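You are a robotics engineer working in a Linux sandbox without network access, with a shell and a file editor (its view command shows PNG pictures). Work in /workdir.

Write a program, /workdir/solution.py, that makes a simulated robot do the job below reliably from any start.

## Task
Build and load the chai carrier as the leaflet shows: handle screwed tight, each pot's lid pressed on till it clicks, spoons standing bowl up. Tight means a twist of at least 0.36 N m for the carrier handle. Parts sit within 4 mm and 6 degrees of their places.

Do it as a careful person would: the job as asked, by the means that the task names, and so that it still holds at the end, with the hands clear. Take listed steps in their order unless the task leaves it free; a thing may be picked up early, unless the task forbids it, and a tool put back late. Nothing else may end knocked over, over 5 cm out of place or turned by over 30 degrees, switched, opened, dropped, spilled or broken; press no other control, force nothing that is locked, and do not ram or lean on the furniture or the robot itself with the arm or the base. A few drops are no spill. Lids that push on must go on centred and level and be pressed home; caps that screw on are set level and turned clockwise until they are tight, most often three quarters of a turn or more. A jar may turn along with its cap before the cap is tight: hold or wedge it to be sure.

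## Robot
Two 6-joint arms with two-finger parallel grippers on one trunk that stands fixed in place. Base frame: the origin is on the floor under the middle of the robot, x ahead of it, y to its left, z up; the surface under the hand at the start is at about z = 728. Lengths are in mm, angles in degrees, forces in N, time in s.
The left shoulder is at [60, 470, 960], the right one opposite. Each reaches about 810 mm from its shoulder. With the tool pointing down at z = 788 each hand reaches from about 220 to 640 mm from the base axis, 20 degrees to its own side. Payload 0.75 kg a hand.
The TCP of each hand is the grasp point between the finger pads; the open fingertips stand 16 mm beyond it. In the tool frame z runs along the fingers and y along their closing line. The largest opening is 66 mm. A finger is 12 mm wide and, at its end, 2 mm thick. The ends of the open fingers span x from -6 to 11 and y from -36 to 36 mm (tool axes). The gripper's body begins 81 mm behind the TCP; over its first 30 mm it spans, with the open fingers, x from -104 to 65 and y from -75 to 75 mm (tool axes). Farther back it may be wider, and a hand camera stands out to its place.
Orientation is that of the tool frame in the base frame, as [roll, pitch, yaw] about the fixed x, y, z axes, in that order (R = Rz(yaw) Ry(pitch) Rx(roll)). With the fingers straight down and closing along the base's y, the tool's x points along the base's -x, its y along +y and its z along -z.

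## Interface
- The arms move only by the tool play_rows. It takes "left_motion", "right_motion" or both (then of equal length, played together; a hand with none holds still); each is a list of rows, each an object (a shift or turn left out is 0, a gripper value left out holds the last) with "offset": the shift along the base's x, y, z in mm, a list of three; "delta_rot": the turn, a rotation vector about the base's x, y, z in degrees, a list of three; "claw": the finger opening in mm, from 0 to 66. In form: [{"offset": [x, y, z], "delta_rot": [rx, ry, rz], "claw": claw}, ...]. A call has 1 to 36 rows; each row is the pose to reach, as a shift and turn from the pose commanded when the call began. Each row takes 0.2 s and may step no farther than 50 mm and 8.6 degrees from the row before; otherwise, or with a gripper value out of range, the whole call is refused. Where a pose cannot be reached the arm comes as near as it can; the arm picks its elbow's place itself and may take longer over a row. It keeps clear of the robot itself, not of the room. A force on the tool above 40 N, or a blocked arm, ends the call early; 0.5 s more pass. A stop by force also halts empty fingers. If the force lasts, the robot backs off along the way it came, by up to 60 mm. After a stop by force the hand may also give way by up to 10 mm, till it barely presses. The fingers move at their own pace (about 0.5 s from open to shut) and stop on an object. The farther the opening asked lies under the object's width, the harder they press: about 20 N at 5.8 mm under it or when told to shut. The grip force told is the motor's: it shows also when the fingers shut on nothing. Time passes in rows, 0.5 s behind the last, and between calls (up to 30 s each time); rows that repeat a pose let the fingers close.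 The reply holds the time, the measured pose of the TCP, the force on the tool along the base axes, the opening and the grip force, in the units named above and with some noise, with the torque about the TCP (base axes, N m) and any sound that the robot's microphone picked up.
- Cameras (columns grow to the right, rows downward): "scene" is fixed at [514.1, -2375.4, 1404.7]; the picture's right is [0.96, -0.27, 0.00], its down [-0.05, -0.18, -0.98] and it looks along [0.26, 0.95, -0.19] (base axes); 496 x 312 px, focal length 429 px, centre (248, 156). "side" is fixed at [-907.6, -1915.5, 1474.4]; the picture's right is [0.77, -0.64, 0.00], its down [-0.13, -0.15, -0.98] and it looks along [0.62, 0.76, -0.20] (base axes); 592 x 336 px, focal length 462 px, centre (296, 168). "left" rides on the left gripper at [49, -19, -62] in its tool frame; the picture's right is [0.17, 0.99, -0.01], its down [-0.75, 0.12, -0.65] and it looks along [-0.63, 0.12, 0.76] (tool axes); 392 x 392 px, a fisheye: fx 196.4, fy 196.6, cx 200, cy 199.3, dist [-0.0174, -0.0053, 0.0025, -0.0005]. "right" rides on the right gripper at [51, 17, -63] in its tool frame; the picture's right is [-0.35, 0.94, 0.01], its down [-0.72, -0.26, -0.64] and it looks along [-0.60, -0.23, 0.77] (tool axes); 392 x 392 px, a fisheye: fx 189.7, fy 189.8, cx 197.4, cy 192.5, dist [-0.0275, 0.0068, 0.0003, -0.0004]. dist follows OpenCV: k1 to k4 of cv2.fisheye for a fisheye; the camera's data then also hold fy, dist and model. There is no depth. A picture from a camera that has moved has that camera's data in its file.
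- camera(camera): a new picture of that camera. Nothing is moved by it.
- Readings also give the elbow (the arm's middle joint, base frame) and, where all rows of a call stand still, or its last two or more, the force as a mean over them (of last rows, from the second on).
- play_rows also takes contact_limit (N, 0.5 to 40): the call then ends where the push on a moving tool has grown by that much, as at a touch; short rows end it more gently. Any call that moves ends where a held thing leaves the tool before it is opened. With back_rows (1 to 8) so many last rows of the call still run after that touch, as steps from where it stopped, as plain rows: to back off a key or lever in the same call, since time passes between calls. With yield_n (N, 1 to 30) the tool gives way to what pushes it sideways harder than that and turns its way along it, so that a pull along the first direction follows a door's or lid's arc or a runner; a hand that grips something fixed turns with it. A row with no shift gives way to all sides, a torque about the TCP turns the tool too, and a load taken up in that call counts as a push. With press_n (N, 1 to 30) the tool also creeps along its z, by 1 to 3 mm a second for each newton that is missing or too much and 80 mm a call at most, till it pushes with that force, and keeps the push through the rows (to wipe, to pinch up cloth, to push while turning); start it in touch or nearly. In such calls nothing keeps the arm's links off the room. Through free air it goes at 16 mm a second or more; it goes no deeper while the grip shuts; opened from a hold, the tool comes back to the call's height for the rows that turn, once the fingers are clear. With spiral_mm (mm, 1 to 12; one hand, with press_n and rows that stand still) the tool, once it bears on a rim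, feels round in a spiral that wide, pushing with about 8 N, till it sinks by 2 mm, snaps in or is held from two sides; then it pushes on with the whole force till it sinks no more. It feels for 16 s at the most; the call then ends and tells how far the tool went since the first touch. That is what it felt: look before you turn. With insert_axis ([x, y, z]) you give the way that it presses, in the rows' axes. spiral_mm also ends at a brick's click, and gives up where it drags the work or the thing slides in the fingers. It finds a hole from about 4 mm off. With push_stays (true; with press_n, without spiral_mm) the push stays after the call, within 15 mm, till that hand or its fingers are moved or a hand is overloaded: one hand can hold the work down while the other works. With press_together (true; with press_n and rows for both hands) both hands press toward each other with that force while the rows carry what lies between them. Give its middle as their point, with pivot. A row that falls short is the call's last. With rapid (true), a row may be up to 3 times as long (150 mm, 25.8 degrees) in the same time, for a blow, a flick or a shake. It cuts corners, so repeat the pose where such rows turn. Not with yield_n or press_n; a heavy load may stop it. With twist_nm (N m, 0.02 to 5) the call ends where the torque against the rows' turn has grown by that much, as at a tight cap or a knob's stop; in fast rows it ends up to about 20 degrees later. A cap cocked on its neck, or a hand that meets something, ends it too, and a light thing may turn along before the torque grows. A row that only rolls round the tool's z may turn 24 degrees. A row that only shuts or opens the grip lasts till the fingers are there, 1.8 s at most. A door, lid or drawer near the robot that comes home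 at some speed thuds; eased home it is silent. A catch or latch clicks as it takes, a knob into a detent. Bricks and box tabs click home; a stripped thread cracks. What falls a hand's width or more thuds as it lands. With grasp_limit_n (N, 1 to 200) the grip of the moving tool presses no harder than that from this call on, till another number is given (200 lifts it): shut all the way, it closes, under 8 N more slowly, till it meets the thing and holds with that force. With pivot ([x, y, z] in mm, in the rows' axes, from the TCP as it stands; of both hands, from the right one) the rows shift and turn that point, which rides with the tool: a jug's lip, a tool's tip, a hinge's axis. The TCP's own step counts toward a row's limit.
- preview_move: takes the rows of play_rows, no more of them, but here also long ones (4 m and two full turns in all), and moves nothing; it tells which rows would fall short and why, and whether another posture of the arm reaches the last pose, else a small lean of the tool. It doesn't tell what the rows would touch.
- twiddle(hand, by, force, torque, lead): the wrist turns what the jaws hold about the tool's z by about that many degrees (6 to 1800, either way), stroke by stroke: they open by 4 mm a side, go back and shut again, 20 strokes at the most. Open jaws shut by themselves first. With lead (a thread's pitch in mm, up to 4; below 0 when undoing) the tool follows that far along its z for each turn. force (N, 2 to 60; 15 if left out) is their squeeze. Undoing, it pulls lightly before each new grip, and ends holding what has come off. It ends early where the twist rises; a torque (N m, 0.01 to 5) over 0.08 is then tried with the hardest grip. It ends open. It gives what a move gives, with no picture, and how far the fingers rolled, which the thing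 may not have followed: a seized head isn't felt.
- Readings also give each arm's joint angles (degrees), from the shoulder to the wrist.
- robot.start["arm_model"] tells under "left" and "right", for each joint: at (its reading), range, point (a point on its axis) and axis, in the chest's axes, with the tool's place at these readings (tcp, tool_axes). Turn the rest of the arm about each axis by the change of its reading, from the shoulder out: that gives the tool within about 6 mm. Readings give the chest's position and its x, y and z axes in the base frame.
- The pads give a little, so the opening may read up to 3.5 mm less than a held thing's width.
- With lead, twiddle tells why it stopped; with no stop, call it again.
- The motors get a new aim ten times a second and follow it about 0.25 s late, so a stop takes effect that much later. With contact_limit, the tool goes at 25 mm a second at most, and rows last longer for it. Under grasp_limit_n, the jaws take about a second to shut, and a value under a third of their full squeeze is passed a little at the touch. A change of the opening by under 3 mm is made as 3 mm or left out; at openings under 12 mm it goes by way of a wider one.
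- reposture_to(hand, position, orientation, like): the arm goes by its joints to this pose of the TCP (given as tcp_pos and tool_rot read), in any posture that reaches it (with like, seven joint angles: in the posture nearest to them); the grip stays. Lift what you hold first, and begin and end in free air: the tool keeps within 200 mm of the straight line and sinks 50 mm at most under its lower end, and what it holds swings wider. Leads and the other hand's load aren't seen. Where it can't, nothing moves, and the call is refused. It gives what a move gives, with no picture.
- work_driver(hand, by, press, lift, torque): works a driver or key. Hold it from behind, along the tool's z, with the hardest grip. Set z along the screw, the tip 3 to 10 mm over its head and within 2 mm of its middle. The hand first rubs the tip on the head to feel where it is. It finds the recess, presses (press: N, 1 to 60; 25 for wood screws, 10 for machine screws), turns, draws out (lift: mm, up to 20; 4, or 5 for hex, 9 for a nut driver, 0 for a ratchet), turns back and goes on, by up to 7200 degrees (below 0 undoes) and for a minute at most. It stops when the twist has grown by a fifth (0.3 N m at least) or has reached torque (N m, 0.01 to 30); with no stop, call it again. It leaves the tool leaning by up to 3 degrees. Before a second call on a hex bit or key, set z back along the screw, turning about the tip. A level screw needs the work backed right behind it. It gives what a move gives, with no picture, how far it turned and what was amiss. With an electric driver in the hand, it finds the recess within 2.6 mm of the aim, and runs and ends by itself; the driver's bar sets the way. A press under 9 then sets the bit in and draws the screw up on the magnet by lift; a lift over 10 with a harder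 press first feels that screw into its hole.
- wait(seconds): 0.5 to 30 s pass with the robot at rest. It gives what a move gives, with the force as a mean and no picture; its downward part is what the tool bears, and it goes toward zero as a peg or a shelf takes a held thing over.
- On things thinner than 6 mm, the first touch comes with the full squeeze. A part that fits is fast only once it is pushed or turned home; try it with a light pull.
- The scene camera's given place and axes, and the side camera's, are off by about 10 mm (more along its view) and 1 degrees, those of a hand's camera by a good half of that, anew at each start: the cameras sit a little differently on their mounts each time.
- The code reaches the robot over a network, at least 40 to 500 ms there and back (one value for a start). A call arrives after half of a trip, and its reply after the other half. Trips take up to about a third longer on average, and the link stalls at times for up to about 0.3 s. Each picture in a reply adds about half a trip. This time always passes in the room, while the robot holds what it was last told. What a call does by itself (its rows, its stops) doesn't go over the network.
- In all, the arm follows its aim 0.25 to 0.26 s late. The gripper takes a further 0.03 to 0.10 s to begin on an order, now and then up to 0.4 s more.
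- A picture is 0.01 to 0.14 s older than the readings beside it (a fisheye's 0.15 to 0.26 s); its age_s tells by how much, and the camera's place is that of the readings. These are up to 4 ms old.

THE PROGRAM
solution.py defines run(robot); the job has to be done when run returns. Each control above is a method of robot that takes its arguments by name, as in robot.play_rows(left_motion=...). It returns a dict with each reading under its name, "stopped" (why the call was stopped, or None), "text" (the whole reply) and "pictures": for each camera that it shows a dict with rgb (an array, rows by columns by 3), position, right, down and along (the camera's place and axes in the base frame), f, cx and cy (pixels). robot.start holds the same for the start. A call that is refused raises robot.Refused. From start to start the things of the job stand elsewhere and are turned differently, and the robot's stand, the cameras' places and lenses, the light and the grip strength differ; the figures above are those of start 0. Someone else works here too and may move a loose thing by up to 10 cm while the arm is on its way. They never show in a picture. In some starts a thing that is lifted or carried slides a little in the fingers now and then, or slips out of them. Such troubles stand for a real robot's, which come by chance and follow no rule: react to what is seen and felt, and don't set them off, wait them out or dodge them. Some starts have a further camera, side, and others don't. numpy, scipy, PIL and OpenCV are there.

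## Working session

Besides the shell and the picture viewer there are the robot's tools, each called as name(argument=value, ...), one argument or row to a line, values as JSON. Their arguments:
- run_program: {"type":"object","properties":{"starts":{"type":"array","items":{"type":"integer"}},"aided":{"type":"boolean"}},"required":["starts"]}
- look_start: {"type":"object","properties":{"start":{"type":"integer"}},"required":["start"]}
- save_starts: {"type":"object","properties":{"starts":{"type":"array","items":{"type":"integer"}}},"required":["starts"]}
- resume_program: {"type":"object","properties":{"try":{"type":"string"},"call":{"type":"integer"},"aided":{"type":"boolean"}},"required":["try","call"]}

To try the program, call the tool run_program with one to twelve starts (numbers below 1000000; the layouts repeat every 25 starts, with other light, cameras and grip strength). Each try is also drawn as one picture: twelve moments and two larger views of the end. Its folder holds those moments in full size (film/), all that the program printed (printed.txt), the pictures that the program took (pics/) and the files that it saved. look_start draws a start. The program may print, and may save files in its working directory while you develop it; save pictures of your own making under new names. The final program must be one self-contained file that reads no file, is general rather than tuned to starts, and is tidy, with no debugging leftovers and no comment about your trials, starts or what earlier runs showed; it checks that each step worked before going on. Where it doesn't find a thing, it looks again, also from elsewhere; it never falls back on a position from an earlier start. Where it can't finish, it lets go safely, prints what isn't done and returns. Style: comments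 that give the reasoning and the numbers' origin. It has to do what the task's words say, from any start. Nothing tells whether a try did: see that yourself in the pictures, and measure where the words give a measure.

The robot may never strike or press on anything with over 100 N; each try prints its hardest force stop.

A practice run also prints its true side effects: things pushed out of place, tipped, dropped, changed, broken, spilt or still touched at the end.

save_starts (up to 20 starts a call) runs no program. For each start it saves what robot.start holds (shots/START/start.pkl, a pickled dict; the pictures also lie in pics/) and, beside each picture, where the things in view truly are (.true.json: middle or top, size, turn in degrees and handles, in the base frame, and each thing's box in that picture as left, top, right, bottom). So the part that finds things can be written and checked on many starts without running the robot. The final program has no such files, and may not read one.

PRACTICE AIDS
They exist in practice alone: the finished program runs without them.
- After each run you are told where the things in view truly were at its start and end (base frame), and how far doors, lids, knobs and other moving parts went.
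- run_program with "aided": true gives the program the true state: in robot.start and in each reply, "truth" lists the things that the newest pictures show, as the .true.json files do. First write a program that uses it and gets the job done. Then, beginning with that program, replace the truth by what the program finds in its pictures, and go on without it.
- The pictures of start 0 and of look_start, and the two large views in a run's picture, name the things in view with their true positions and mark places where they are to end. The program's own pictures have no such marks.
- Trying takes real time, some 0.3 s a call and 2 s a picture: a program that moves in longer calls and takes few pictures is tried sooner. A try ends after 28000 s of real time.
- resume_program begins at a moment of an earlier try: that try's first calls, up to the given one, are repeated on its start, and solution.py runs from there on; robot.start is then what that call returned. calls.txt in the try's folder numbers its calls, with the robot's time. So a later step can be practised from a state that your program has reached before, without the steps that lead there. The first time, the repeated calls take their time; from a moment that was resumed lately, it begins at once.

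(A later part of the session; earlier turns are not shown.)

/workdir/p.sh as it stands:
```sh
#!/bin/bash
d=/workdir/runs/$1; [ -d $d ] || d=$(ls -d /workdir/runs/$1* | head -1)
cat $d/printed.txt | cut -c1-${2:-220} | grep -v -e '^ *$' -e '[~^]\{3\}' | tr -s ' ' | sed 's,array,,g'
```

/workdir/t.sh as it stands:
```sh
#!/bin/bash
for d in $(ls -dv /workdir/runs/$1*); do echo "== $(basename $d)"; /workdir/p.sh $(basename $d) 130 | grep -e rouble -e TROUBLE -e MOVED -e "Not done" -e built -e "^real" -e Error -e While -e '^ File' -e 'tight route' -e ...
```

run_program(
  starts=[1024,2000,2526,3052,3503,4029,4555,5006,5532,6058,6509,7035],
)

```text
start 1024: the program ran to its end; ended at 2121 s after 984 calls; force stops 0; side effects: none; picture: runs/083_start1024/film.png
truly, at the start (base frame, mm): carrier base middle [574.0, -22.0, 749.0], turned -92.0 degrees; spacer sleeve middle [368.0, -437.0, 738.0], turned -60.0 degrees; ring plate middle [375.0, -39.0, 739.0], turned 92.0 degrees; cutting glass middle [437.0, 274.0, 764.0], turned 31.0 degrees; cutting glass middle [320.0, 275.0, 764.0], turned -136.0 degrees; cutting glass middle [500.0, 235.0, 764.0], turned -31.0 degrees; cutting glass middle [735.0, -321.0, 764.0], turned -69.0 degrees; cutting glass middle [583.0, 204.0, 764.0], turned 15.0 degrees; cutting glass middle [583.0, 300.0, 764.0], turned -116.0 degrees; white sugar pot middle [550.0, -283.0, 756.0], turned 134.0 degrees; green fennel pot middle [362.0, 179.0, 756.0], turned 73.0 degrees; stirring spoon middle [355.0, -311.0, 787.0], turned -53.0 degrees; stirring spoon middle [365.0, -356.0, 787.0], turned -152.0 degrees; carrier handle middle [427.0, -274.0, 736.0], turned 80.0 degrees; white pot lid middle [539.0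, -360.0, 735.0], turned 7.0 degrees; green pot lid middle [646.0, -364.0, 735.0], turned -20.0 degrees
truly, at the end (base frame, mm): carrier base middle [566.0, -32.0, 749.0], turned -99.0 degrees; ring plate middle [566.0, -32.0, 761.0], turned 81.0 degrees; cutting glass middle [533.0, 23.0, 769.0], turned -158.0 degrees; cutting glass middle [625.0, 88.0, 769.0], turned -165.0 degrees; cutting glass middle [611.0, 10.0, 769.0], turned 120.0 degrees; cutting glass middle [545.0, 102.0, 769.0], turned -81.0 degrees; cutting glass middle [597.0, -87.0, 769.0], turned 26.0 degrees; cutting glass middle [517.0, -76.0, 769.0], turned -35.0 degrees; white sugar pot middle [585.0, -165.0, 761.0], turned 154.0 degrees; green fennel pot middle [506.0, -152.0, 761.0], turned -115.0 degrees; stirring spoon middle [620.0, -39.0, 786.0], turned 74.0 degrees; stirring spoon middle [509.0, -24.0, 786.0], turned -168.0 degrees; carrier handle middle [566.0, -32.0, 834.0], turned -178.0 degrees; white pot lid middle [585.0, -165.0, 801.0], turned 27.0 degrees; green pot lid middle [506.0, -152.0, 801.0], turned 20.0 degrees; spoon block middle [353.0, -303.0, 739.0], turned -78.0 degrees

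start 2000: the program ran to its end; ended at 1974 s after 950 calls; force stops 0; side effects: none; picture: runs/083_start2000/film.png
truly, at the start (base frame, mm): carrier base middle [554.0, 19.0, 749.0], turned -101.0 degrees; spacer sleeve middle [410.0, -347.0, 738.0], turned -123.0 degrees; ring plate middle [339.0, 1.0, 739.0], turned 92.0 degrees; cutting glass middle [497.0, -400.0, 764.0], turned -138.0 degrees; cutting glass middle [292.0, 387.0, 764.0], turned -138.0 degrees; cutting glass middle [403.0, 269.0, 764.0], turned 19.0 degrees; cutting glass middle [507.0, 334.0, 764.0], turned -68.0 degrees; cutting glass middle [764.0, 327.0, 764.0], turned -46.0 degrees; cutting glass middle [758.0, -216.0, 764.0], turned 13.0 degrees; white sugar pot middle [330.0, 253.0, 756.0], turned 76.0 degrees; green fennel pot middle [559.0, 260.0, 756.0], turned -41.0 degrees; stirring spoon middle [315.0, -263.0, 787.0], turned 116.0 degrees; stirring spoon middle [301.0, -306.0, 787.0], turned 159.0 degrees; carrier handle middle [530.0, -258.0, 733.0], turned 180.0 degrees; white pot lid middle [653.0, -245.0, 735.0], turned -159.0 degrees; green pot lid middle [425.0, -264.0, 735.0], turned -17.0 degrees
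truly, at the end (base frame, mm): carrier base middle [541.0, 10.0, 749.0], turned -102.0 degrees; spacer sleeve middle [541.0, 10.0, 743.0], turned 8.0 degrees; ring plate middle [541.0, 11.0, 762.0], turned -101.0 degrees; cutting glass middle [570.0, -45.0, 769.0], turned 31.0 degrees; cutting glass middle [509.0, 66.0, 769.0], turned 32.0 degrees; cutting glass middle [491.0, -31.0, 769.0], turned -32.0 degrees; cutting glass middle [590.0, 52.0, 769.0], turned -76.0 degrees; cutting glass middle [604.0, 129.0, 769.0], turned -138.0 degrees; cutting glass middle [525.0, 143.0, 769.0], turned -67.0 degrees; white sugar pot middle [556.0, -124.0, 761.0], turned 134.0 degrees; green fennel pot middle [476.0, -106.0, 761.0], turned -149.0 degrees; stirring spoon middle [601.0, -1.0, 786.0], turned -115.0 degrees; stirring spoon middle [486.0, 24.0, 786.0], turned -36.0 degrees; carrier handle middle [541.0, 10.0, 834.0], turned -174.0 degrees; white pot lid middle [556.0, -124.0, 801.0], turned -70.0 degrees; green pot lid middle [476.0, -106.0, 801.0], turned -31.0 degrees

start 2526: the program ran to its end; ended at 1933 s after 926 calls; force stops 0; side effects: none; picture: runs/083_start2526/film.png
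truly, at the start (base frame, mm): carrier base middle [566.0, -40.0, 763.0], turned -84.0 degrees; spacer sleeve middle [516.0, -291.0, 752.0], turned -34.0 degrees; ring plate middle [379.0, -43.0, 752.0], turned 92.0 degrees; cutting glass middle [344.0, 206.0, 778.0], turned -131.0 degrees; cutting glass middle [715.0, -369.0, 778.0], turned -26.0 degrees; cutting glass middle [532.0, 194.0, 778.0], turned 2.0 degrees; cutting glass middle [480.0, 296.0, 778.0], turned -136.0 degrees; cutting glass middle [419.0, -254.0, 778.0], turned -137.0 degrees; cutting glass middle [610.0, 317.0, 778.0], turned 9.0 degrees; white sugar pot middle [645.0, 257.0, 770.0], turned -180.0 degrees; green fennel pot middle [300.0, 313.0, 770.0], turned -36.0 degrees; stirring spoon middle [345.0, -321.0, 801.0], turned -37.0 degrees; stirring spoon middle [352.0, -362.0, 801.0], turned -47.0 degrees; carrier handle middle [347.0, -403.0, 747.0], turned 73.0 degrees; white pot lid middle [477.0, -378.0, 748.0], turned -88.0 degrees; green pot lid middle [654.0, -319.0, 748.0], turned 172.0 degrees
truly, at the end (base frame, mm): carrier base middle [556.0, -31.0, 763.0], turned -83.0 degrees; spacer sleeve middle [556.0, -31.0, 757.0], turned -110.0 degrees; ring plate middle [556.0, -31.0, 775.0], turned 98.0 degrees; cutting glass middle [587.0, 25.0, 783.0], turned -3.0 degrees; cutting glass middle [602.0, -75.0, 783.0], turned 111.0 degrees; cutting glass middle [509.0, 13.0, 783.0], turned -60.0 degrees; cutting glass middle [579.0, 101.0, 783.0], turned -168.0 degrees; cutting glass middle [521.0, -85.0, 783.0], turned 70.0 degrees; cutting glass middle [498.0, 91.0, 783.0], turned -4.0 degrees; white sugar pot middle [612.0, -153.0, 775.0], turned -124.0 degrees; green fennel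 pot middle [533.0, -161.0, 775.0], turned 23.0 degrees; stirring spoon middle [496.0, -40.0, 800.0], turned 30.0 degrees; stirring spoon middle [615.0, -19.0, 800.0], turned -45.0 degrees; carrier handle middle [556.0, -31.0, 847.0], turned 176.0 degrees; white pot lid middle [612.0, -153.0, 814.0], turned -57.0 degrees; green pot lid middle [533.0, -161.0, 814.0], turned 170.0 degrees

start 3052: the program ran to its end; ended at 1672 s after 857 calls; force stops 0; side effects: none; picture: runs/083_start3052/film.png
truly, at the start (base frame, mm): carrier base middle [549.0, 136.0, 759.0], turned -90.0 degrees; spacer sleeve middle [612.0, -114.0, 748.0], turned -115.0 degrees; ring plate middle [348.0, 142.0, 748.0], turned -78.0 degrees; cutting glass middle [308.0, 375.0, 773.0], turned 20.0 degrees; cutting glass middle [348.0, 493.0, 773.0], turned -142.0 degrees; cutting glass middle [675.0, -96.0, 773.0], turned -90.0 degrees; cutting glass middle [229.0, 349.0, 773.0], turned -158.0 degrees; cutting glass middle [514.0, 423.0, 773.0], turned 129.0 degrees; cutting glass middle [240.0, 428.0, 773.0], turned 36.0 degrees; white sugar pot middle [411.0, 353.0, 766.0], turned 117.0 degrees; green fennel pot middle [509.0, -143.0, 766.0], turned 114.0 degrees; stirring spoon middle [392.0, -137.0, 797.0], turned -83.0 degrees; stirring spoon middle [397.0, -180.0, 797.0], turned -92.0 degrees; carrier handle middle [352.0, -120.0, 746.0], turned -57.0 degrees; white pot lid middle [524.0, -228.0, 744.0], turned 162.0 degrees; green pot lid middle [660.0, -180.0, 744.0], turned -169.0 degrees
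truly, at the end (base frame, mm): carrier base middle [532.0, 137.0, 759.0], turned -83.0 degrees; spacer sleeve middle [533.0, 137.0, 753.0], turned 2.0 degrees; ring plate middle [532.0, 137.0, 771.0], turned 97.0 degrees; cutting glass middle [498.0, 83.0, 778.0], turned -94.0 degrees; cutting glass middle [475.0, 259.0, 778.0], turned 95.0 degrees; cutting glass middle [577.0, 93.0, 778.0], turned -34.0 degrees; cutting glass middle [566.0, 192.0, 778.0], turned -71.0 degrees; cutting glass middle [486.0, 182.0, 778.0], turned -102.0 degrees; cutting glass middle [554.0, 269.0, 778.0], turned -27.0 degrees; white sugar pot middle [586.0, 15.0, 771.0], turned 149.0 degrees; green fennel pot middle [507.0, 6.0, 771.0], turned 161.0 degrees; stirring spoon middle [592.0, 145.0, 796.0], turned -91.0 degrees; stirring spoon middle [476.0, 130.0, 796.0], turned -164.0 degrees; carrier handle middle [532.0, 137.0, 843.0], turned 167.0 degrees; white pot lid middle [586.0, 15.0, 810.0], turned -131.0 degrees; green pot lid middle [507.0, 6.0, 810.0], turned 158.0 degrees

start 3503: the program did not end by itself; ended at 379 s after 197 calls; force stops 0; side effects: none; picture: runs/083_start3503/film.png
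truly, at the start (base frame, mm): carrier base middle [553.0, 61.0, 750.0], turned -95.0 degrees; spacer sleeve middle [363.0, -213.0, 739.0], turned 31.0 degrees; ring plate middle [371.0, 29.0, 739.0], turned 88.0 degrees; cutting glass middle [533.0, -258.0, 765.0], turned 163.0 degrees; cutting glass middle [350.0, 363.0, 765.0], turned 156.0 degrees; cutting glass middle [490.0, 310.0, 765.0], turned 127.0 degrees; cutting glass middle [326.0, 268.0, 765.0], turned 10.0 degrees; cutting glass middle [694.0, 359.0, 765.0], turned 107.0 degrees; cutting glass middle [570.0, 382.0, 765.0], turned 102.0 degrees; white sugar pot middle [420.0, 380.0, 757.0], turned 6.0 degrees; green fennel pot middle [425.0, -199.0, 757.0], turned 153.0 degrees; stirring spoon middle [297.0, -239.0, 788.0], turned 24.0 degrees; stirring spoon middle [314.0, -282.0, 788.0], turned -60.0 degrees; carrier handle middle [276.0, -210.0, 799.0], turned -129.0 degrees; white pot lid middle [646.0, -297.0, 735.0], turned -79.0 degrees; green pot lid middle [410.0, -313.0, 735.0], turned -75.0 degrees
truly, at the end (base frame, mm): carrier base middle [553.0, 61.0, 750.0], turned -95.0 degrees; ring plate middle [553.0, 60.0, 762.0], turned 85.0 degrees; cutting glass middle [533.0, -258.0, 765.0], turned 163.0 degrees; cutting glass middle [350.0, 363.0, 765.0], turned 156.0 degrees; cutting glass middle [490.0, 310.0, 765.0], turned 127.0 degrees; cutting glass middle [326.0, 268.0, 765.0], turned 10.0 degrees; cutting glass middle [694.0, 359.0, 765.0], turned 107.0 degrees; cutting glass middle [570.0, 382.0, 765.0], turned 102.0 degrees; white sugar pot middle [420.0, 380.0, 757.0], turned 6.0 degrees; green fennel pot middle [426.0, -202.0, 757.0], turned 157.0 degrees; stirring spoon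 middle [297.0, -239.0, 788.0], turned 24.0 degrees; stirring spoon middle [314.0, -282.0, 788.0], turned -60.0 degrees; carrier handle middle [276.0, -210.0, 799.0], turned -129.0 degrees; white pot lid middle [646.0, -297.0, 735.0], turned -79.0 degrees; green pot lid middle [410.0, -313.0, 735.0], turned -75.0 degrees; plate rest middle [371.0, 26.0, 730.0], turned -95.0 degrees
se 5.8 13.99 14.0 [ 3.2 -0.  28.3] [267.5 -10.2 721.3]
[88/39] seen sleeve 1.86 [-0.6 -0.6 -0.1 -0.   0.  -0. ]
[91/39] at [-0.4  0.5 -1.6 -0.  -0.3  0.2]
[92/39] width 20.0 [-0.1  1.  -1.3 -0.2 -0.2 -0.4]
[94/40] hold sleeve 1.0 39 [-0.5 -0.2  0.2  0.  -0.  -0. ] 20.0
[96/41] hold sleeve 0.89 39 [-0.2 -0.   0.4  0.  -0.   0. ] 20.0
[98/41] put [ 0.3  0.  -1. ]
[101/42] seen sleeve 1.54 [-0.2  0.1 -0.1  0.  -0.   0. ]
[104/42] PLAN sleeve left True 1.55 21.0 20.75 [-1.3  0.  29.7] [549.8  60.9 725.6]
[107/43] seen sleeve 1.8 [-0.8  0.5 -0.2 -0.   0.   0. ]
[114/43] at [-3.3  0.   0.8 -0.  -0.   0.1]
[115/43] width 19.6 [-3.4  0.4 -0.3 -0.1 -0.   0.1]
[117/44] hold sleeve 0.81 46 [-0.5 -0.4 -1.1  0.   0.  -0. ] 19.6
[120/45] hold sleeve 0.92 45 [ 0.   0.2 -0.6 -0.  -0.   0. ] 19.6
[120/45] carrier 0.85 134 [ 0.1 -0.4  0.4 -0.2 -0.   0.1]
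[122/45] near [-0.5  0.9 -1.7] [ 18.8 -16.6  -5.6]
[125/45] over [-0.5  2.7  1. ]
[126/45] enter 1.0 [-0.6 -0.1 -6.5] [-16.7  15.5   2.1]
[130/45] down True [-1.   0.2  0.4] None
[133/46] carrier 0.91 129 [-0.6 -1.4  0.6 -0.2  0.  -0.3]
[133/46] INSPECT sleeve 1.95 2.0 0.56 [ 0.6 -0.7 -0.6] 0.57 None
[133/46] CHECKPOINT 1 clock 268.4
[142/47] carrier 0.89 321 [-1.7  0.6 -1.9 -0.3  0.3  0.3]
[150/49] carrier 0.89 430 [ 1.8 -0.2  0.4 -0.5 -0.3 -0.4]
[150/49] correction True [ 1.8 -0.2  2.3  0.   0.  -0.4]
[151/49] PLAN plate left True 2.84 10.0 10.0 [ -0.  -43.3   3. ] [548.1  61.6 762.9]
[153/50] seen plate 1.96 [-0.3  0.1  0.3 -0.1  0.  -0. ]
[157/50] at [-0.8  1.9  0.1 -0.2 -0.3 -0.5]
[158/50] width 45.5 [-0.4  1.3  0.1  0.  -0.2 -0.5]
[160/51] hold plate 0.91 73 [  1.9  -0.   -3.2  -0.3 -11.8  -0.4] 45.5
[162/52] hold plate 0.92 74 [ 0.2  0.  -0.2 -0.1 -1.5 -0. ] 45.5
[164/53] hold plate 0.94 86 [  1.3   0.1  -1.8  -0.  -11.7  -0.1] 45.5
[166/54] hold plate 0.91 86 [ 0.1  0.  -0.1 -0.  -0.3 -0. ] 45.5
[171/55] carrier 0.88 320 [ 0.5 -0.2 -1.9 -0.3  0.2  0. ]
[173/55] watched [ 0.5 -0.2  0.   0.   0.   0. ] []
[176/56] hold plate 0.95 86 [ 0.1  0.1 -0.1  0.  -0.3 -0. ] 45.5
[178/57] hold plate 0.97 87 [ 0.  0.  0.  0. -0. -0.] 45.5
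[185/58] hold plate 0.94 88 [-0.   0.1 -0.   0.1 -0.1 -0. ] 45.5
[185/58] SINK 18.0 [ 0.2 -0.3  9. ] [-0.   0.2  8.8 -0.7 -0.1 -0. ] None
[187/59] hold plate 0.92 88 [-0.   0.   0.   0.   0.1 -0. ] 45.5
[187/59] SINK 10.0 [ 1.2 -0.8  3.3] [ 0.1  1.1  3.5 -0.2 -0.4  0.2] None
[191/60] INSPECT plate 1.88 [ 0.8  0.8  0.3 -0.2 -0.2 -0.3] None
[191/60] CHECKPOINT 2 clock 362.1
[197/62] tow gap 26.52

start 4029: the program ran to its end; ended at 2048 s after 968 calls; force stops 0; side effects: none; picture: runs/083_start4029/film.png
truly, at the start (base frame, mm): carrier base middle [549.0, 4.0, 759.0], turned -84.0 degrees; spacer sleeve middle [379.0, -414.0, 748.0], turned 108.0 degrees; ring plate middle [374.0, -25.0, 748.0], turned 94.0 degrees; cutting glass middle [310.0, 218.0, 773.0], turned 112.0 degrees; cutting glass middle [306.0, 310.0, 773.0], turned 30.0 degrees; cutting glass middle [427.0, 202.0, 773.0], turned -88.0 degrees; cutting glass middle [590.0, -419.0, 773.0], turned 87.0 degrees; cutting glass middle [517.0, 236.0, 773.0], turned -32.0 degrees; cutting glass middle [553.0, -243.0, 773.0], turned -115.0 degrees; white sugar pot middle [613.0, 281.0, 766.0], turned 114.0 degrees; green fennel pot middle [444.0, 312.0, 766.0], turned 149.0 degrees; stirring spoon middle [355.0, -292.0, 797.0], turned -81.0 degrees; stirring spoon middle [367.0, -337.0, 797.0], turned -166.0 degrees; carrier handle middle [484.0, -330.0, 742.0], turned 3.0 degrees; white pot lid middle [758.0, -325.0, 744.0], turned -3.0 degrees; green pot lid middle [582.0, -311.0, 744.0], turned 127.0 degrees
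truly, at the end (base frame, mm): carrier base middle [539.0, 14.0, 759.0], turned -87.0 degrees; spacer sleeve middle [539.0, 15.0, 752.0], turned 51.0 degrees; ring plate middle [540.0, 14.0, 771.0], turned 93.0 degrees; cutting glass middle [496.0, 61.0, 778.0], turned -35.0 degrees; cutting glass middle [491.0, 139.0, 778.0], turned -65.0 degrees; cutting glass middle [577.0, 65.0, 778.0], turned 115.0 degrees; cutting glass middle [583.0, -34.0, 778.0], turned -121.0 degrees; cutting glass middle [572.0, 145.0, 778.0], turned -58.0 degrees; cutting glass middle [501.0, -38.0, 778.0], turned 179.0 degrees; white sugar pot middle [586.0, -112.0, 771.0], turned -154.0 degrees; green fennel pot middle [505.0, -116.0, 771.0], turned 122.0 degrees; stirring spoon middle [595.0, 15.0, 796.0], turned 100.0 degrees; stirring spoon middle [481.0, 11.0, 796.0], turned 136.0 degrees; carrier handle middle [539.0, 14.0, 843.0], turned -146.0 degrees; white pot lid middle [586.0, -112.0, 810.0], turned 120.0 degrees; green pot lid middle [505.0, -116.0, 810.0], turned 158.0 degrees

start 4555: the program ran to its end; ended at 1957 s after 967 calls; force stops 0; side effects: none; picture: runs/083_start4555/film.png
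truly, at the start (base frame, mm): carrier base middle [562.0, -30.0, 750.0], turned -91.0 degrees; spacer sleeve middle [351.0, -373.0, 739.0], turned -162.0 degrees; ring plate middle [388.0, 1.0, 739.0], turned 87.0 degrees; cutting glass middle [364.0, 251.0, 764.0], turned 30.0 degrees; cutting glass middle [347.0, 321.0, 764.0], turned 129.0 degrees; cutting glass middle [514.0, 223.0, 764.0], turned 77.0 degrees; cutting glass middle [590.0, 327.0, 764.0], turned 93.0 degrees; cutting glass middle [663.0, 202.0, 764.0], turned 100.0 degrees; cutting glass middle [692.0, 293.0, 764.0], turned 152.0 degrees; white sugar pot middle [597.0, -357.0, 757.0], turned -89.0 degrees; green fennel pot middle [563.0, -275.0, 757.0], turned 31.0 degrees; stirring spoon middle [354.0, -277.0, 788.0], turned -79.0 degrees; stirring spoon middle [363.0, -320.0, 788.0], turned -158.0 degrees; carrier handle middle [296.0, -219.0, 733.0], turned -56.0 degrees; white pot lid middle [437.0, -236.0, 735.0], turned 85.0 degrees; green pot lid middle [464.0, -390.0, 735.0], turned 142.0 degrees
truly, at the end (base frame, mm): carrier base middle [550.0, -14.0, 750.0], turned -88.0 degrees; spacer sleeve middle [549.0, -14.0, 743.0], turned 129.0 degrees; ring plate middle [549.0, -13.0, 762.0], turned 92.0 degrees; cutting glass middle [587.0, 38.0, 769.0], turned -148.0 degrees; cutting glass middle [506.0, 36.0, 769.0], turned -39.0 degrees; cutting glass middle [510.0, -66.0, 769.0], turned 59.0 degrees; cutting glass middle [584.0, 118.0, 769.0], turned 54.0 degrees; cutting glass middle [590.0, -62.0, 769.0], turned -123.0 degrees; cutting glass middle [504.0, 112.0, 769.0], turned -5.0 degrees; white sugar pot middle [593.0, -141.0, 762.0], turned -8.0 degrees; green fennel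 pot middle [513.0, -143.0, 762.0], turned 63.0 degrees; stirring spoon middle [607.0, -12.0, 787.0], turned 112.0 degrees; stirring spoon middle [494.0, -18.0, 787.0], turned -166.0 degrees; carrier handle middle [550.0, -14.0, 834.0], turned 31.0 degrees; white pot lid middle [593.0, -141.0, 801.0], turned 127.0 degrees; green pot lid middle [513.0, -143.0, 801.0], turned -176.0 degrees

start 5006: the program ran to its end; ended at 1779 s after 979 calls; force stops 0; side effects: none; picture: runs/083_start5006/film.png
truly, at the start (base frame, mm): carrier base middle [534.0, 23.0, 758.0], turned -91.0 degrees; spacer sleeve middle [570.0, -303.0, 747.0], turned 20.0 degrees; ring plate middle [352.0, -33.0, 747.0], turned 92.0 degrees; cutting glass middle [355.0, 219.0, 773.0], turned 100.0 degrees; cutting glass middle [300.0, 337.0, 773.0], turned 108.0 degrees; cutting glass middle [574.0, -244.0, 773.0], turned 4.0 degrees; cutting glass middle [665.0, -202.0, 773.0], turned -12.0 degrees; cutting glass middle [560.0, 243.0, 773.0], turned -129.0 degrees; cutting glass middle [708.0, 330.0, 773.0], turned 93.0 degrees; white sugar pot middle [383.0, 303.0, 765.0], turned 140.0 degrees; green fennel pot middle [471.0, 231.0, 765.0], turned 98.0 degrees; stirring spoon middle [336.0, -296.0, 796.0], turned -107.0 degrees; stirring spoon middle [342.0, -339.0, 796.0], turned -63.0 degrees; carrier handle middle [458.0, -346.0, 742.0], turned 11.0 degrees; white pot lid middle [747.0, -351.0, 743.0], turned -95.0 degrees; green pot lid middle [389.0, -396.0, 743.0], turned -39.0 degrees
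truly, at the end (base frame, mm): carrier base middle [534.0, 4.0, 758.0], turned -95.0 degrees; ring plate middle [533.0, 4.0, 770.0], turned 85.0 degrees; cutting glass middle [576.0, 49.0, 778.0], turned -115.0 degrees; cutting glass middle [583.0, 128.0, 778.0], turned 74.0 degrees; cutting glass middle [567.0, -49.0, 778.0], turned -1.0 degrees; cutting glass middle [489.0, -42.0, 778.0], turned -71.0 degrees; cutting glass middle [495.0, 56.0, 778.0], turned 156.0 degrees; cutting glass middle [504.0, 135.0, 778.0], turned -21.0 degrees; white sugar pot middle [560.0, -127.0, 770.0], turned -168.0 degrees; green fennel pot middle [481.0, -122.0, 770.0], turned 145.0 degrees; stirring spoon middle [476.0, 6.0, 795.0], turned 122.0 degrees; stirring spoon middle [592.0, -2.0, 795.0], turned -102.0 degrees; carrier handle middle [534.0, 4.0, 843.0], turned -150.0 degrees; white pot lid middle [560.0, -127.0, 810.0], turned 30.0 degrees; green pot lid middle [481.0, -122.0, 810.0], turned -11.0 degrees; spoon block middle [334.0, -289.0, 748.0], turned -82.0 degrees

start 5532: the program ran to its end; ended at 1807 s after 872 calls; force stops 0; side effects: none; picture: runs/083_start5532/film.png
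truly, at the start (base frame, mm): carrier base middle [487.0, -118.0, 763.0], turned 81.0 degrees; spacer sleeve middle [605.0, -402.0, 752.0], turned 57.0 degrees; ring plate middle [312.0, -82.0, 752.0], turned -98.0 degrees; cutting glass middle [351.0, 141.0, 778.0], turned 4.0 degrees; cutting glass middle [378.0, -374.0, 778.0], turned 82.0 degrees; cutting glass middle [499.0, -447.0, 778.0], turned 84.0 degrees; cutting glass middle [413.0, 241.0, 778.0], turned -100.0 degrees; cutting glass middle [543.0, 149.0, 778.0], turned 52.0 degrees; cutting glass middle [681.0, 184.0, 778.0], turned 146.0 degrees; white sugar pot middle [473.0, 122.0, 770.0], turned -45.0 degrees; green fennel pot middle [343.0, 247.0, 770.0], turned -45.0 degrees; stirring spoon middle [239.0, -358.0, 801.0], turned -112.0 degrees; stirring spoon middle [222.0, -399.0, 801.0], turned -112.0 degrees; carrier handle middle [272.0, -380.0, 750.0], turned -12.0 degrees; white pot lid middle [211.0, -500.0, 748.0], turned 10.0 degrees; green pot lid middle [467.0, -326.0, 748.0], turned -156.0 degrees
truly, at the end (base frame, mm): carrier base middle [482.0, -120.0, 763.0], turned 79.0 degrees; spacer sleeve middle [481.0, -120.0, 757.0], turned 108.0 degrees; ring plate middle [482.0, -119.0, 775.0], turned 79.0 degrees; cutting glass middle [530.0, -77.0, 783.0], turned 103.0 degrees; cutting glass middle [432.0, -160.0, 783.0], turned -108.0 degrees; cutting glass middle [511.0, -176.0, 783.0], turned -36.0 degrees; cutting glass middle [545.0, -1.0, 783.0], turned -141.0 degrees; cutting glass middle [452.0, -62.0, 783.0], turned 12.0 degrees; cutting glass middle [466.0, 14.0, 783.0], turned 16.0 degrees; white sugar pot middle [496.0, -252.0, 775.0], turned 26.0 degrees; green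 fennel pot middle [416.0, -237.0, 775.0], turned -15.0 degrees; stirring spoon middle [540.0, -128.0, 800.0], turned 102.0 degrees; stirring spoon middle [423.0, -106.0, 800.0], turned -55.0 degrees; carrier handle middle [482.0, -120.0, 848.0], turned -140.0 degrees; white pot lid middle [496.0, -252.0, 815.0], turned -16.0 degrees; green pot lid middle [416.0, -237.0, 815.0], turned -135.0 degrees

start 6058: the program ran to its end; ended at 1744 s after 894 calls; force stops 0; side effects: none; picture: runs/083_start6058/film.png
truly, at the start (base frame, mm): carrier base middle [542.0, -37.0, 750.0], turned -89.0 degrees; spacer sleeve middle [473.0, -444.0, 739.0], turned 101.0 degrees; ring plate middle [361.0, -62.0, 740.0], turned 95.0 degrees; cutting glass middle [313.0, 165.0, 765.0], turned -13.0 degrees; cutting glass middle [267.0, 259.0, 765.0], turned -5.0 degrees; cutting glass middle [554.0, -288.0, 765.0], turned 44.0 degrees; cutting glass middle [463.0, 277.0, 765.0], turned 158.0 degrees; cutting glass middle [501.0, 184.0, 765.0], turned -85.0 degrees; cutting glass middle [643.0, 249.0, 765.0], turned 49.0 degrees; white sugar pot middle [692.0, -409.0, 757.0], turned 62.0 degrees; green fennel pot middle [379.0, 191.0, 757.0], turned 130.0 degrees; stirring spoon middle [375.0, -401.0, 788.0], turned -73.0 degrees; stirring spoon middle [388.0, -443.0, 788.0], turned -73.0 degrees; carrier handle middle [453.0, -337.0, 735.0], turned -39.0 degrees; white pot lid middle [593.0, -368.0, 736.0], turned 10.0 degrees; green pot lid middle [710.0, -317.0, 736.0], turned -84.0 degrees
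truly, at the end (base frame, mm): carrier base middle [535.0, -48.0, 750.0], turned -93.0 degrees; ring plate middle [534.0, -48.0, 762.0], turned -93.0 degrees; cutting glass middle [492.0, -97.0, 770.0], turned -76.0 degrees; cutting glass middle [496.0, 3.0, 770.0], turned -129.0 degrees; cutting glass middle [573.0, -101.0, 770.0], turned -140.0 degrees; cutting glass middle [578.0, 78.0, 770.0], turned 114.0 degrees; cutting glass middle [578.0, -1.0, 770.0], turned 112.0 degrees; cutting glass middle [500.0, 82.0, 770.0], turned 17.0 degrees; white sugar pot middle [567.0, -180.0, 762.0], turned 135.0 degrees; green fennel pot middle [487.0, -175.0, 762.0], turned 146.0 degrees; stirring spoon middle [478.0, -44.0, 787.0], turned 31.0 degrees; carrier handle middle [535.0, -48.0, 835.0], turned 99.0 degrees; white pot lid middle [567.0, -180.0, 802.0], turned 25.0 degrees; green pot lid middle [487.0, -175.0, 802.0], turned -148.0 degrees; spoon block middle [372.0, -394.0, 740.0], turned -73.0 degrees; blue tiffin tin middle [481.0, -537.0, 746.0], turned 10.0 degrees

start 6509: the program ran to its end; ended at 1537 s after 837 calls; force stops 0; side effects: none; picture: runs/083_start6509/film.png
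truly, at the start (base frame, mm): carrier base middle [555.0, -230.0, 761.0], turned -94.0 degrees; spacer sleeve middle [411.0, -605.0, 750.0], turned -26.0 degrees; ring plate middle [365.0, -197.0, 750.0], turned 98.0 degrees; cutting glass middle [693.0, -480.0, 775.0], turned -16.0 degrees; cutting glass middle [346.0, 113.0, 775.0], turned 90.0 degrees; cutting glass middle [425.0, 50.0, 775.0], turned -4.0 degrees; cutting glass middle [440.0, 125.0, 775.0], turned 7.0 degrees; cutting glass middle [540.0, -476.0, 775.0], turned -39.0 degrees; cutting glass middle [523.0, 89.0, 775.0], turned 143.0 degrees; white sugar pot middle [327.0, 28.0, 768.0], turned -159.0 degrees; green fennel pot middle [555.0, 19.0, 768.0], turned -176.0 degrees; stirring spoon middle [304.0, -487.0, 799.0], turned -179.0 degrees; stirring spoon middle [328.0, -520.0, 799.0], turned 131.0 degrees; carrier handle middle [319.0, -640.0, 745.0], turned -116.0 degrees; white pot lid middle [449.0, -559.0, 746.0], turned 38.0 degrees; green pot lid middle [411.0, -416.0, 746.0], turned 100.0 degrees
truly, at the end (base frame, mm): carrier base middle [536.0, -223.0, 761.0], turned -95.0 degrees; spacer sleeve middle [537.0, -223.0, 755.0], turned 1.0 degrees; ring plate middle [536.0, -222.0, 773.0], turned -94.0 degrees; cutting glass middle [492.0, -268.0, 780.0], turned 56.0 degrees; cutting glass middle [586.0, -97.0, 780.0], turned -4.0 degrees; cutting glass middle [579.0, -174.0, 780.0], turned -159.0 degrees; cutting glass middle [504.0, -91.0, 780.0], turned 7.0 degrees; cutting glass middle [572.0, -275.0, 780.0], turned -93.0 degrees; cutting glass middle [498.0, -169.0, 780.0], turned 69.0 degrees; white sugar pot middle [565.0, -352.0, 773.0], turned -174.0 degrees; green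 fennel pot middle [485.0, -346.0, 773.0], turned -80.0 degrees; stirring spoon middle [481.0, -220.0, 798.0], turned -172.0 degrees; stirring spoon middle [596.0, -229.0, 798.0], turned 168.0 degrees; carrier handle middle [536.0, -223.0, 845.0], turned 168.0 degrees; white pot lid middle [565.0, -352.0, 812.0], turned 73.0 degrees; green pot lid middle [485.0, -346.0, 812.0], turned 156.0 degrees

start 7035: the program ran to its end; ended at 2272 s after 1062 calls; force stops 0; side effects: none; picture: runs/083_start7035/film.png
truly, at the start (base frame, mm): carrier base middle [538.0, 106.0, 763.0], turned -79.0 degrees; spacer sleeve middle [479.0, -291.0, 751.0], turned -127.0 degrees; ring plate middle [350.0, 88.0, 752.0], turned -77.0 degrees; cutting glass middle [305.0, 299.0, 777.0], turned -41.0 degrees; cutting glass middle [585.0, -160.0, 777.0], turned 17.0 degrees; cutting glass middle [224.0, 388.0, 777.0], turned 0.0 degrees; cutting glass middle [393.0, 354.0, 777.0], turned 146.0 degrees; cutting glass middle [548.0, 398.0, 777.0], turned 7.0 degrees; cutting glass middle [614.0, 505.0, 777.0], turned -144.0 degrees; white sugar pot middle [418.0, 458.0, 769.0], turned -132.0 degrees; green fennel pot middle [428.0, -318.0, 769.0], turned -53.0 degrees; stirring spoon middle [398.0, -167.0, 801.0], turned -104.0 degrees; stirring spoon middle [404.0, -208.0, 801.0], turned -5.0 degrees; carrier handle middle [450.0, -223.0, 746.0], turned 136.0 degrees; white pot lid middle [684.0, -230.0, 748.0], turned 57.0 degrees; green pot lid middle [570.0, -251.0, 748.0], turned 86.0 degrees
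truly, at the end (base frame, mm): carrier base middle [529.0, 113.0, 763.0], turned -73.0 degrees; spacer sleeve middle [530.0, 113.0, 756.0], turned -13.0 degrees; ring plate middle [528.0, 113.0, 775.0], turned 107.0 degrees; cutting glass middle [506.0, 55.0, 782.0], turned -115.0 degrees; cutting glass middle [580.0, 76.0, 782.0], turned 23.0 degrees; cutting glass middle [474.0, 149.0, 782.0], turned -174.0 degrees; cutting glass middle [552.0, 173.0, 782.0], turned -118.0 degrees; cutting glass middle [529.0, 248.0, 782.0], turned -56.0 degrees; cutting glass middle [452.0, 224.0, 782.0], turned 103.0 degrees; white sugar pot middle [602.0, 1.0, 774.0], turned -74.0 degrees; green fennel pot middle [525.0, -21.0, 774.0], turned 55.0 degrees; stirring spoon middle [620.0, 141.0, 763.0], turned 132.0 degrees; stirring spoon middle [473.0, 100.0, 800.0], turned 46.0 degrees; carrier handle middle [529.0, 113.0, 847.0], turned 164.0 degrees; white pot lid middle [602.0, 1.0, 814.0], turned 134.0 degrees; green pot lid middle [525.0, -21.0, 814.0], turned 115.0 degrees
```

```bash
cd /workdir; ./t.sh 083; ls runs/083_start3503; tail -20 runs/083_start3503/printed.txt; tail -5 runs/083_start3503/calls.txt; wc -l src/*
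```

```text
== 083_start1024
Trouble with glass 1 in its hole: the glass is not where it should be.
[426/72] TROUBLE Trouble at insert>fetch>pick>grasp>look_closely
The carrier is built and loaded.
real 2889 MB 907 cpu 246
== 083_start2000
Trouble with glass 6 in its hole: the right arm cannot reach [ 761. -205. 793.].
[560/93] TROUBLE Trouble at insert>fetch>pick>grasp>reach_for>move
The carrier is built and loaded.
real 2856 MB 728 cpu 248
== 083_start2526
The carrier is built and loaded.
real 2739 MB 779 cpu 230
== 083_start3052
The carrier is built and loaded.
real 2554 MB 727 cpu 200
== 083_start3503
== 083_start4029
The carrier is built and loaded.
real 2824 MB 659 cpu 241
== 083_start4555
Trouble with the sleeve on the stud: the sleeve is not where it should be.
[122/55] TROUBLE Trouble at insert>fetch>pick>grasp>look_closely
[293/93] tight route 0.44
The carrier is built and loaded.
real 2691 MB 707 cpu 238
== 083_start5006
Trouble with the handle screwed on tight: the handle is not where it should be.
[201/66] TROUBLE Trouble at screw_on_handle>insert>fetch>pick>grasp>look_closely
Trouble with glass 2 in its hole: the glass cannot be placed as it is held.
[455/83] TROUBLE Trouble at insert>hover>best_place
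[889/147] robot says {'stopped': 'stopped in row 4 (right hand): the held thing left the tool; the commanded pose is now the me
Trouble with the carrier and the plate's rest back in their places: the rest has slipped out of the fingers.
[889/147] TROUBLE Trouble at put_back>move_rest>pick>move>_devfollow>follow>play
The carrier is built and loaded.
real 2390 MB 883 cpu 248
== 083_start5532
The carrier is built and loaded.
real 2580 MB 695 cpu 228
== 083_start6058
The carrier is built and loaded.
real 2394 MB 702 cpu 207
== 083_start6509
Trouble with the far spoon in its hole: the spoon is not where it should be.
[702/127] TROUBLE Trouble at insert>fetch>pick>grasp>look_closely
The carrier is built and loaded.
real 2062 MB 1006 cpu 192
== 083_start7035
Trouble with the spoons' lean checked: the spoon's bowl is not seen.
[880/147] TROUBLE Trouble at right_spoons>bowl_offset
Trouble with the spoons' lean checked: the spoon's bowl is not seen.
[897/154] TROUBLE Trouble at right_spoons>bowl_offset
Trouble with the spoons' lean checked: the spoon's bowl is not seen.
[951/178] TROUBLE Trouble at right_spoons>bowl_offset
Trouble with the spoons' lean checked: the spoon's bowl is not seen.
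[1005/202] TROUBLE Trouble at right_spoons>bowl_offset
Trouble with the spoons' lean checked: the spoon's bowl is not seen.
[1059/226] TROUBLE Trouble at right_spoons>bowl_offset
Not done: the spoons' lean checked.
real 2933 MB 865 cpu 265
calls.txt
ck_0.pkl
ck_1.pkl
ck_2.pkl
film
film.png
pics
printed.txt
solution.py
[150/49] correction True [ 1.8 -0.2  2.3  0.   0.  -0.4]
[151/49] PLAN plate left True 2.84 10.0 10.0 [ -0.  -43.3   3. ] [548.1  61.6 762.9]
[153/50] seen plate 1.96 [-0.3  0.1  0.3 -0.1  0.  -0. ]
[157/50] at [-0.8  1.9  0.1 -0.2 -0.3 -0.5]
[158/50] width 45.5 [-0.4  1.3  0.1  0.  -0.2 -0.5]
[160/51] hold plate 0.91 73 [  1.9  -0.   -3.2  -0.3 -11.8  -0.4] 45.5
[162/52] hold plate 0.92 74 [ 0.2  0.  -0.2 -0.1 -1.5 -0. ] 45.5
[164/53] hold plate 0.94 86 [  1.3   0.1  -1.8  -0.  -11.7  -0.1] 45.5
[166/54] hold plate 0.91 86 [ 0.1  0.  -0.1 -0.  -0.3 -0. ] 45.5
[171/55] carrier 0.88 320 [ 0.5 -0.2 -1.9 -0.3  0.2  0. ]
[173/55] watched [ 0.5 -0.2  0.   0.   0.   0. ] []
[176/56] hold plate 0.95 86 [ 0.1  0.1 -0.1  0.  -0.3 -0. ] 45.5
[178/57] hold plate 0.97 87 [ 0.  0.  0.  0. -0. -0.] 45.5
[185/58] hold plate 0.94 88 [-0.   0.1 -0.   0.1 -0.1 -0. ] 45.5
[185/58] SINK 18.0 [ 0.2 -0.3  9. ] [-0.   0.2  8.8 -0.7 -0.1 -0. ] None
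[187/59] hold plate 0.92 88 [-0.   0.   0.   0.   0.1 -0. ] 45.5
[187/59] SINK 10.0 [ 1.2 -0.8  3.3] [ 0.1  1.1  3.5 -0.2 -0.4  0.2] None
[191/60] INSPECT plate 1.88 [ 0.8  0.8  0.3 -0.2 -0.2 -0.3] None
[191/60] CHECKPOINT 2 clock 362.1
[197/62] tow gap 26.52
193 370.3 s play_rows
194 370.5 s camera
195 374.5 s play_rows
196 379.0 s play_rows
197 379.1 s camera
   142 src/10_geometry.py
   219 src/20_arm.py
   240 src/30_view.py
   187 src/35_shapes.py
   156 src/40_calib.py
   224 src/45_find.py
   236 src/50_room.py
   183 src/55_survey.py
   190 src/60_plan.py
   433 src/70_skills.py
   512 src/80_job.py
    78 src/90_run.py
    89 src/dev.py
  2889 total
```

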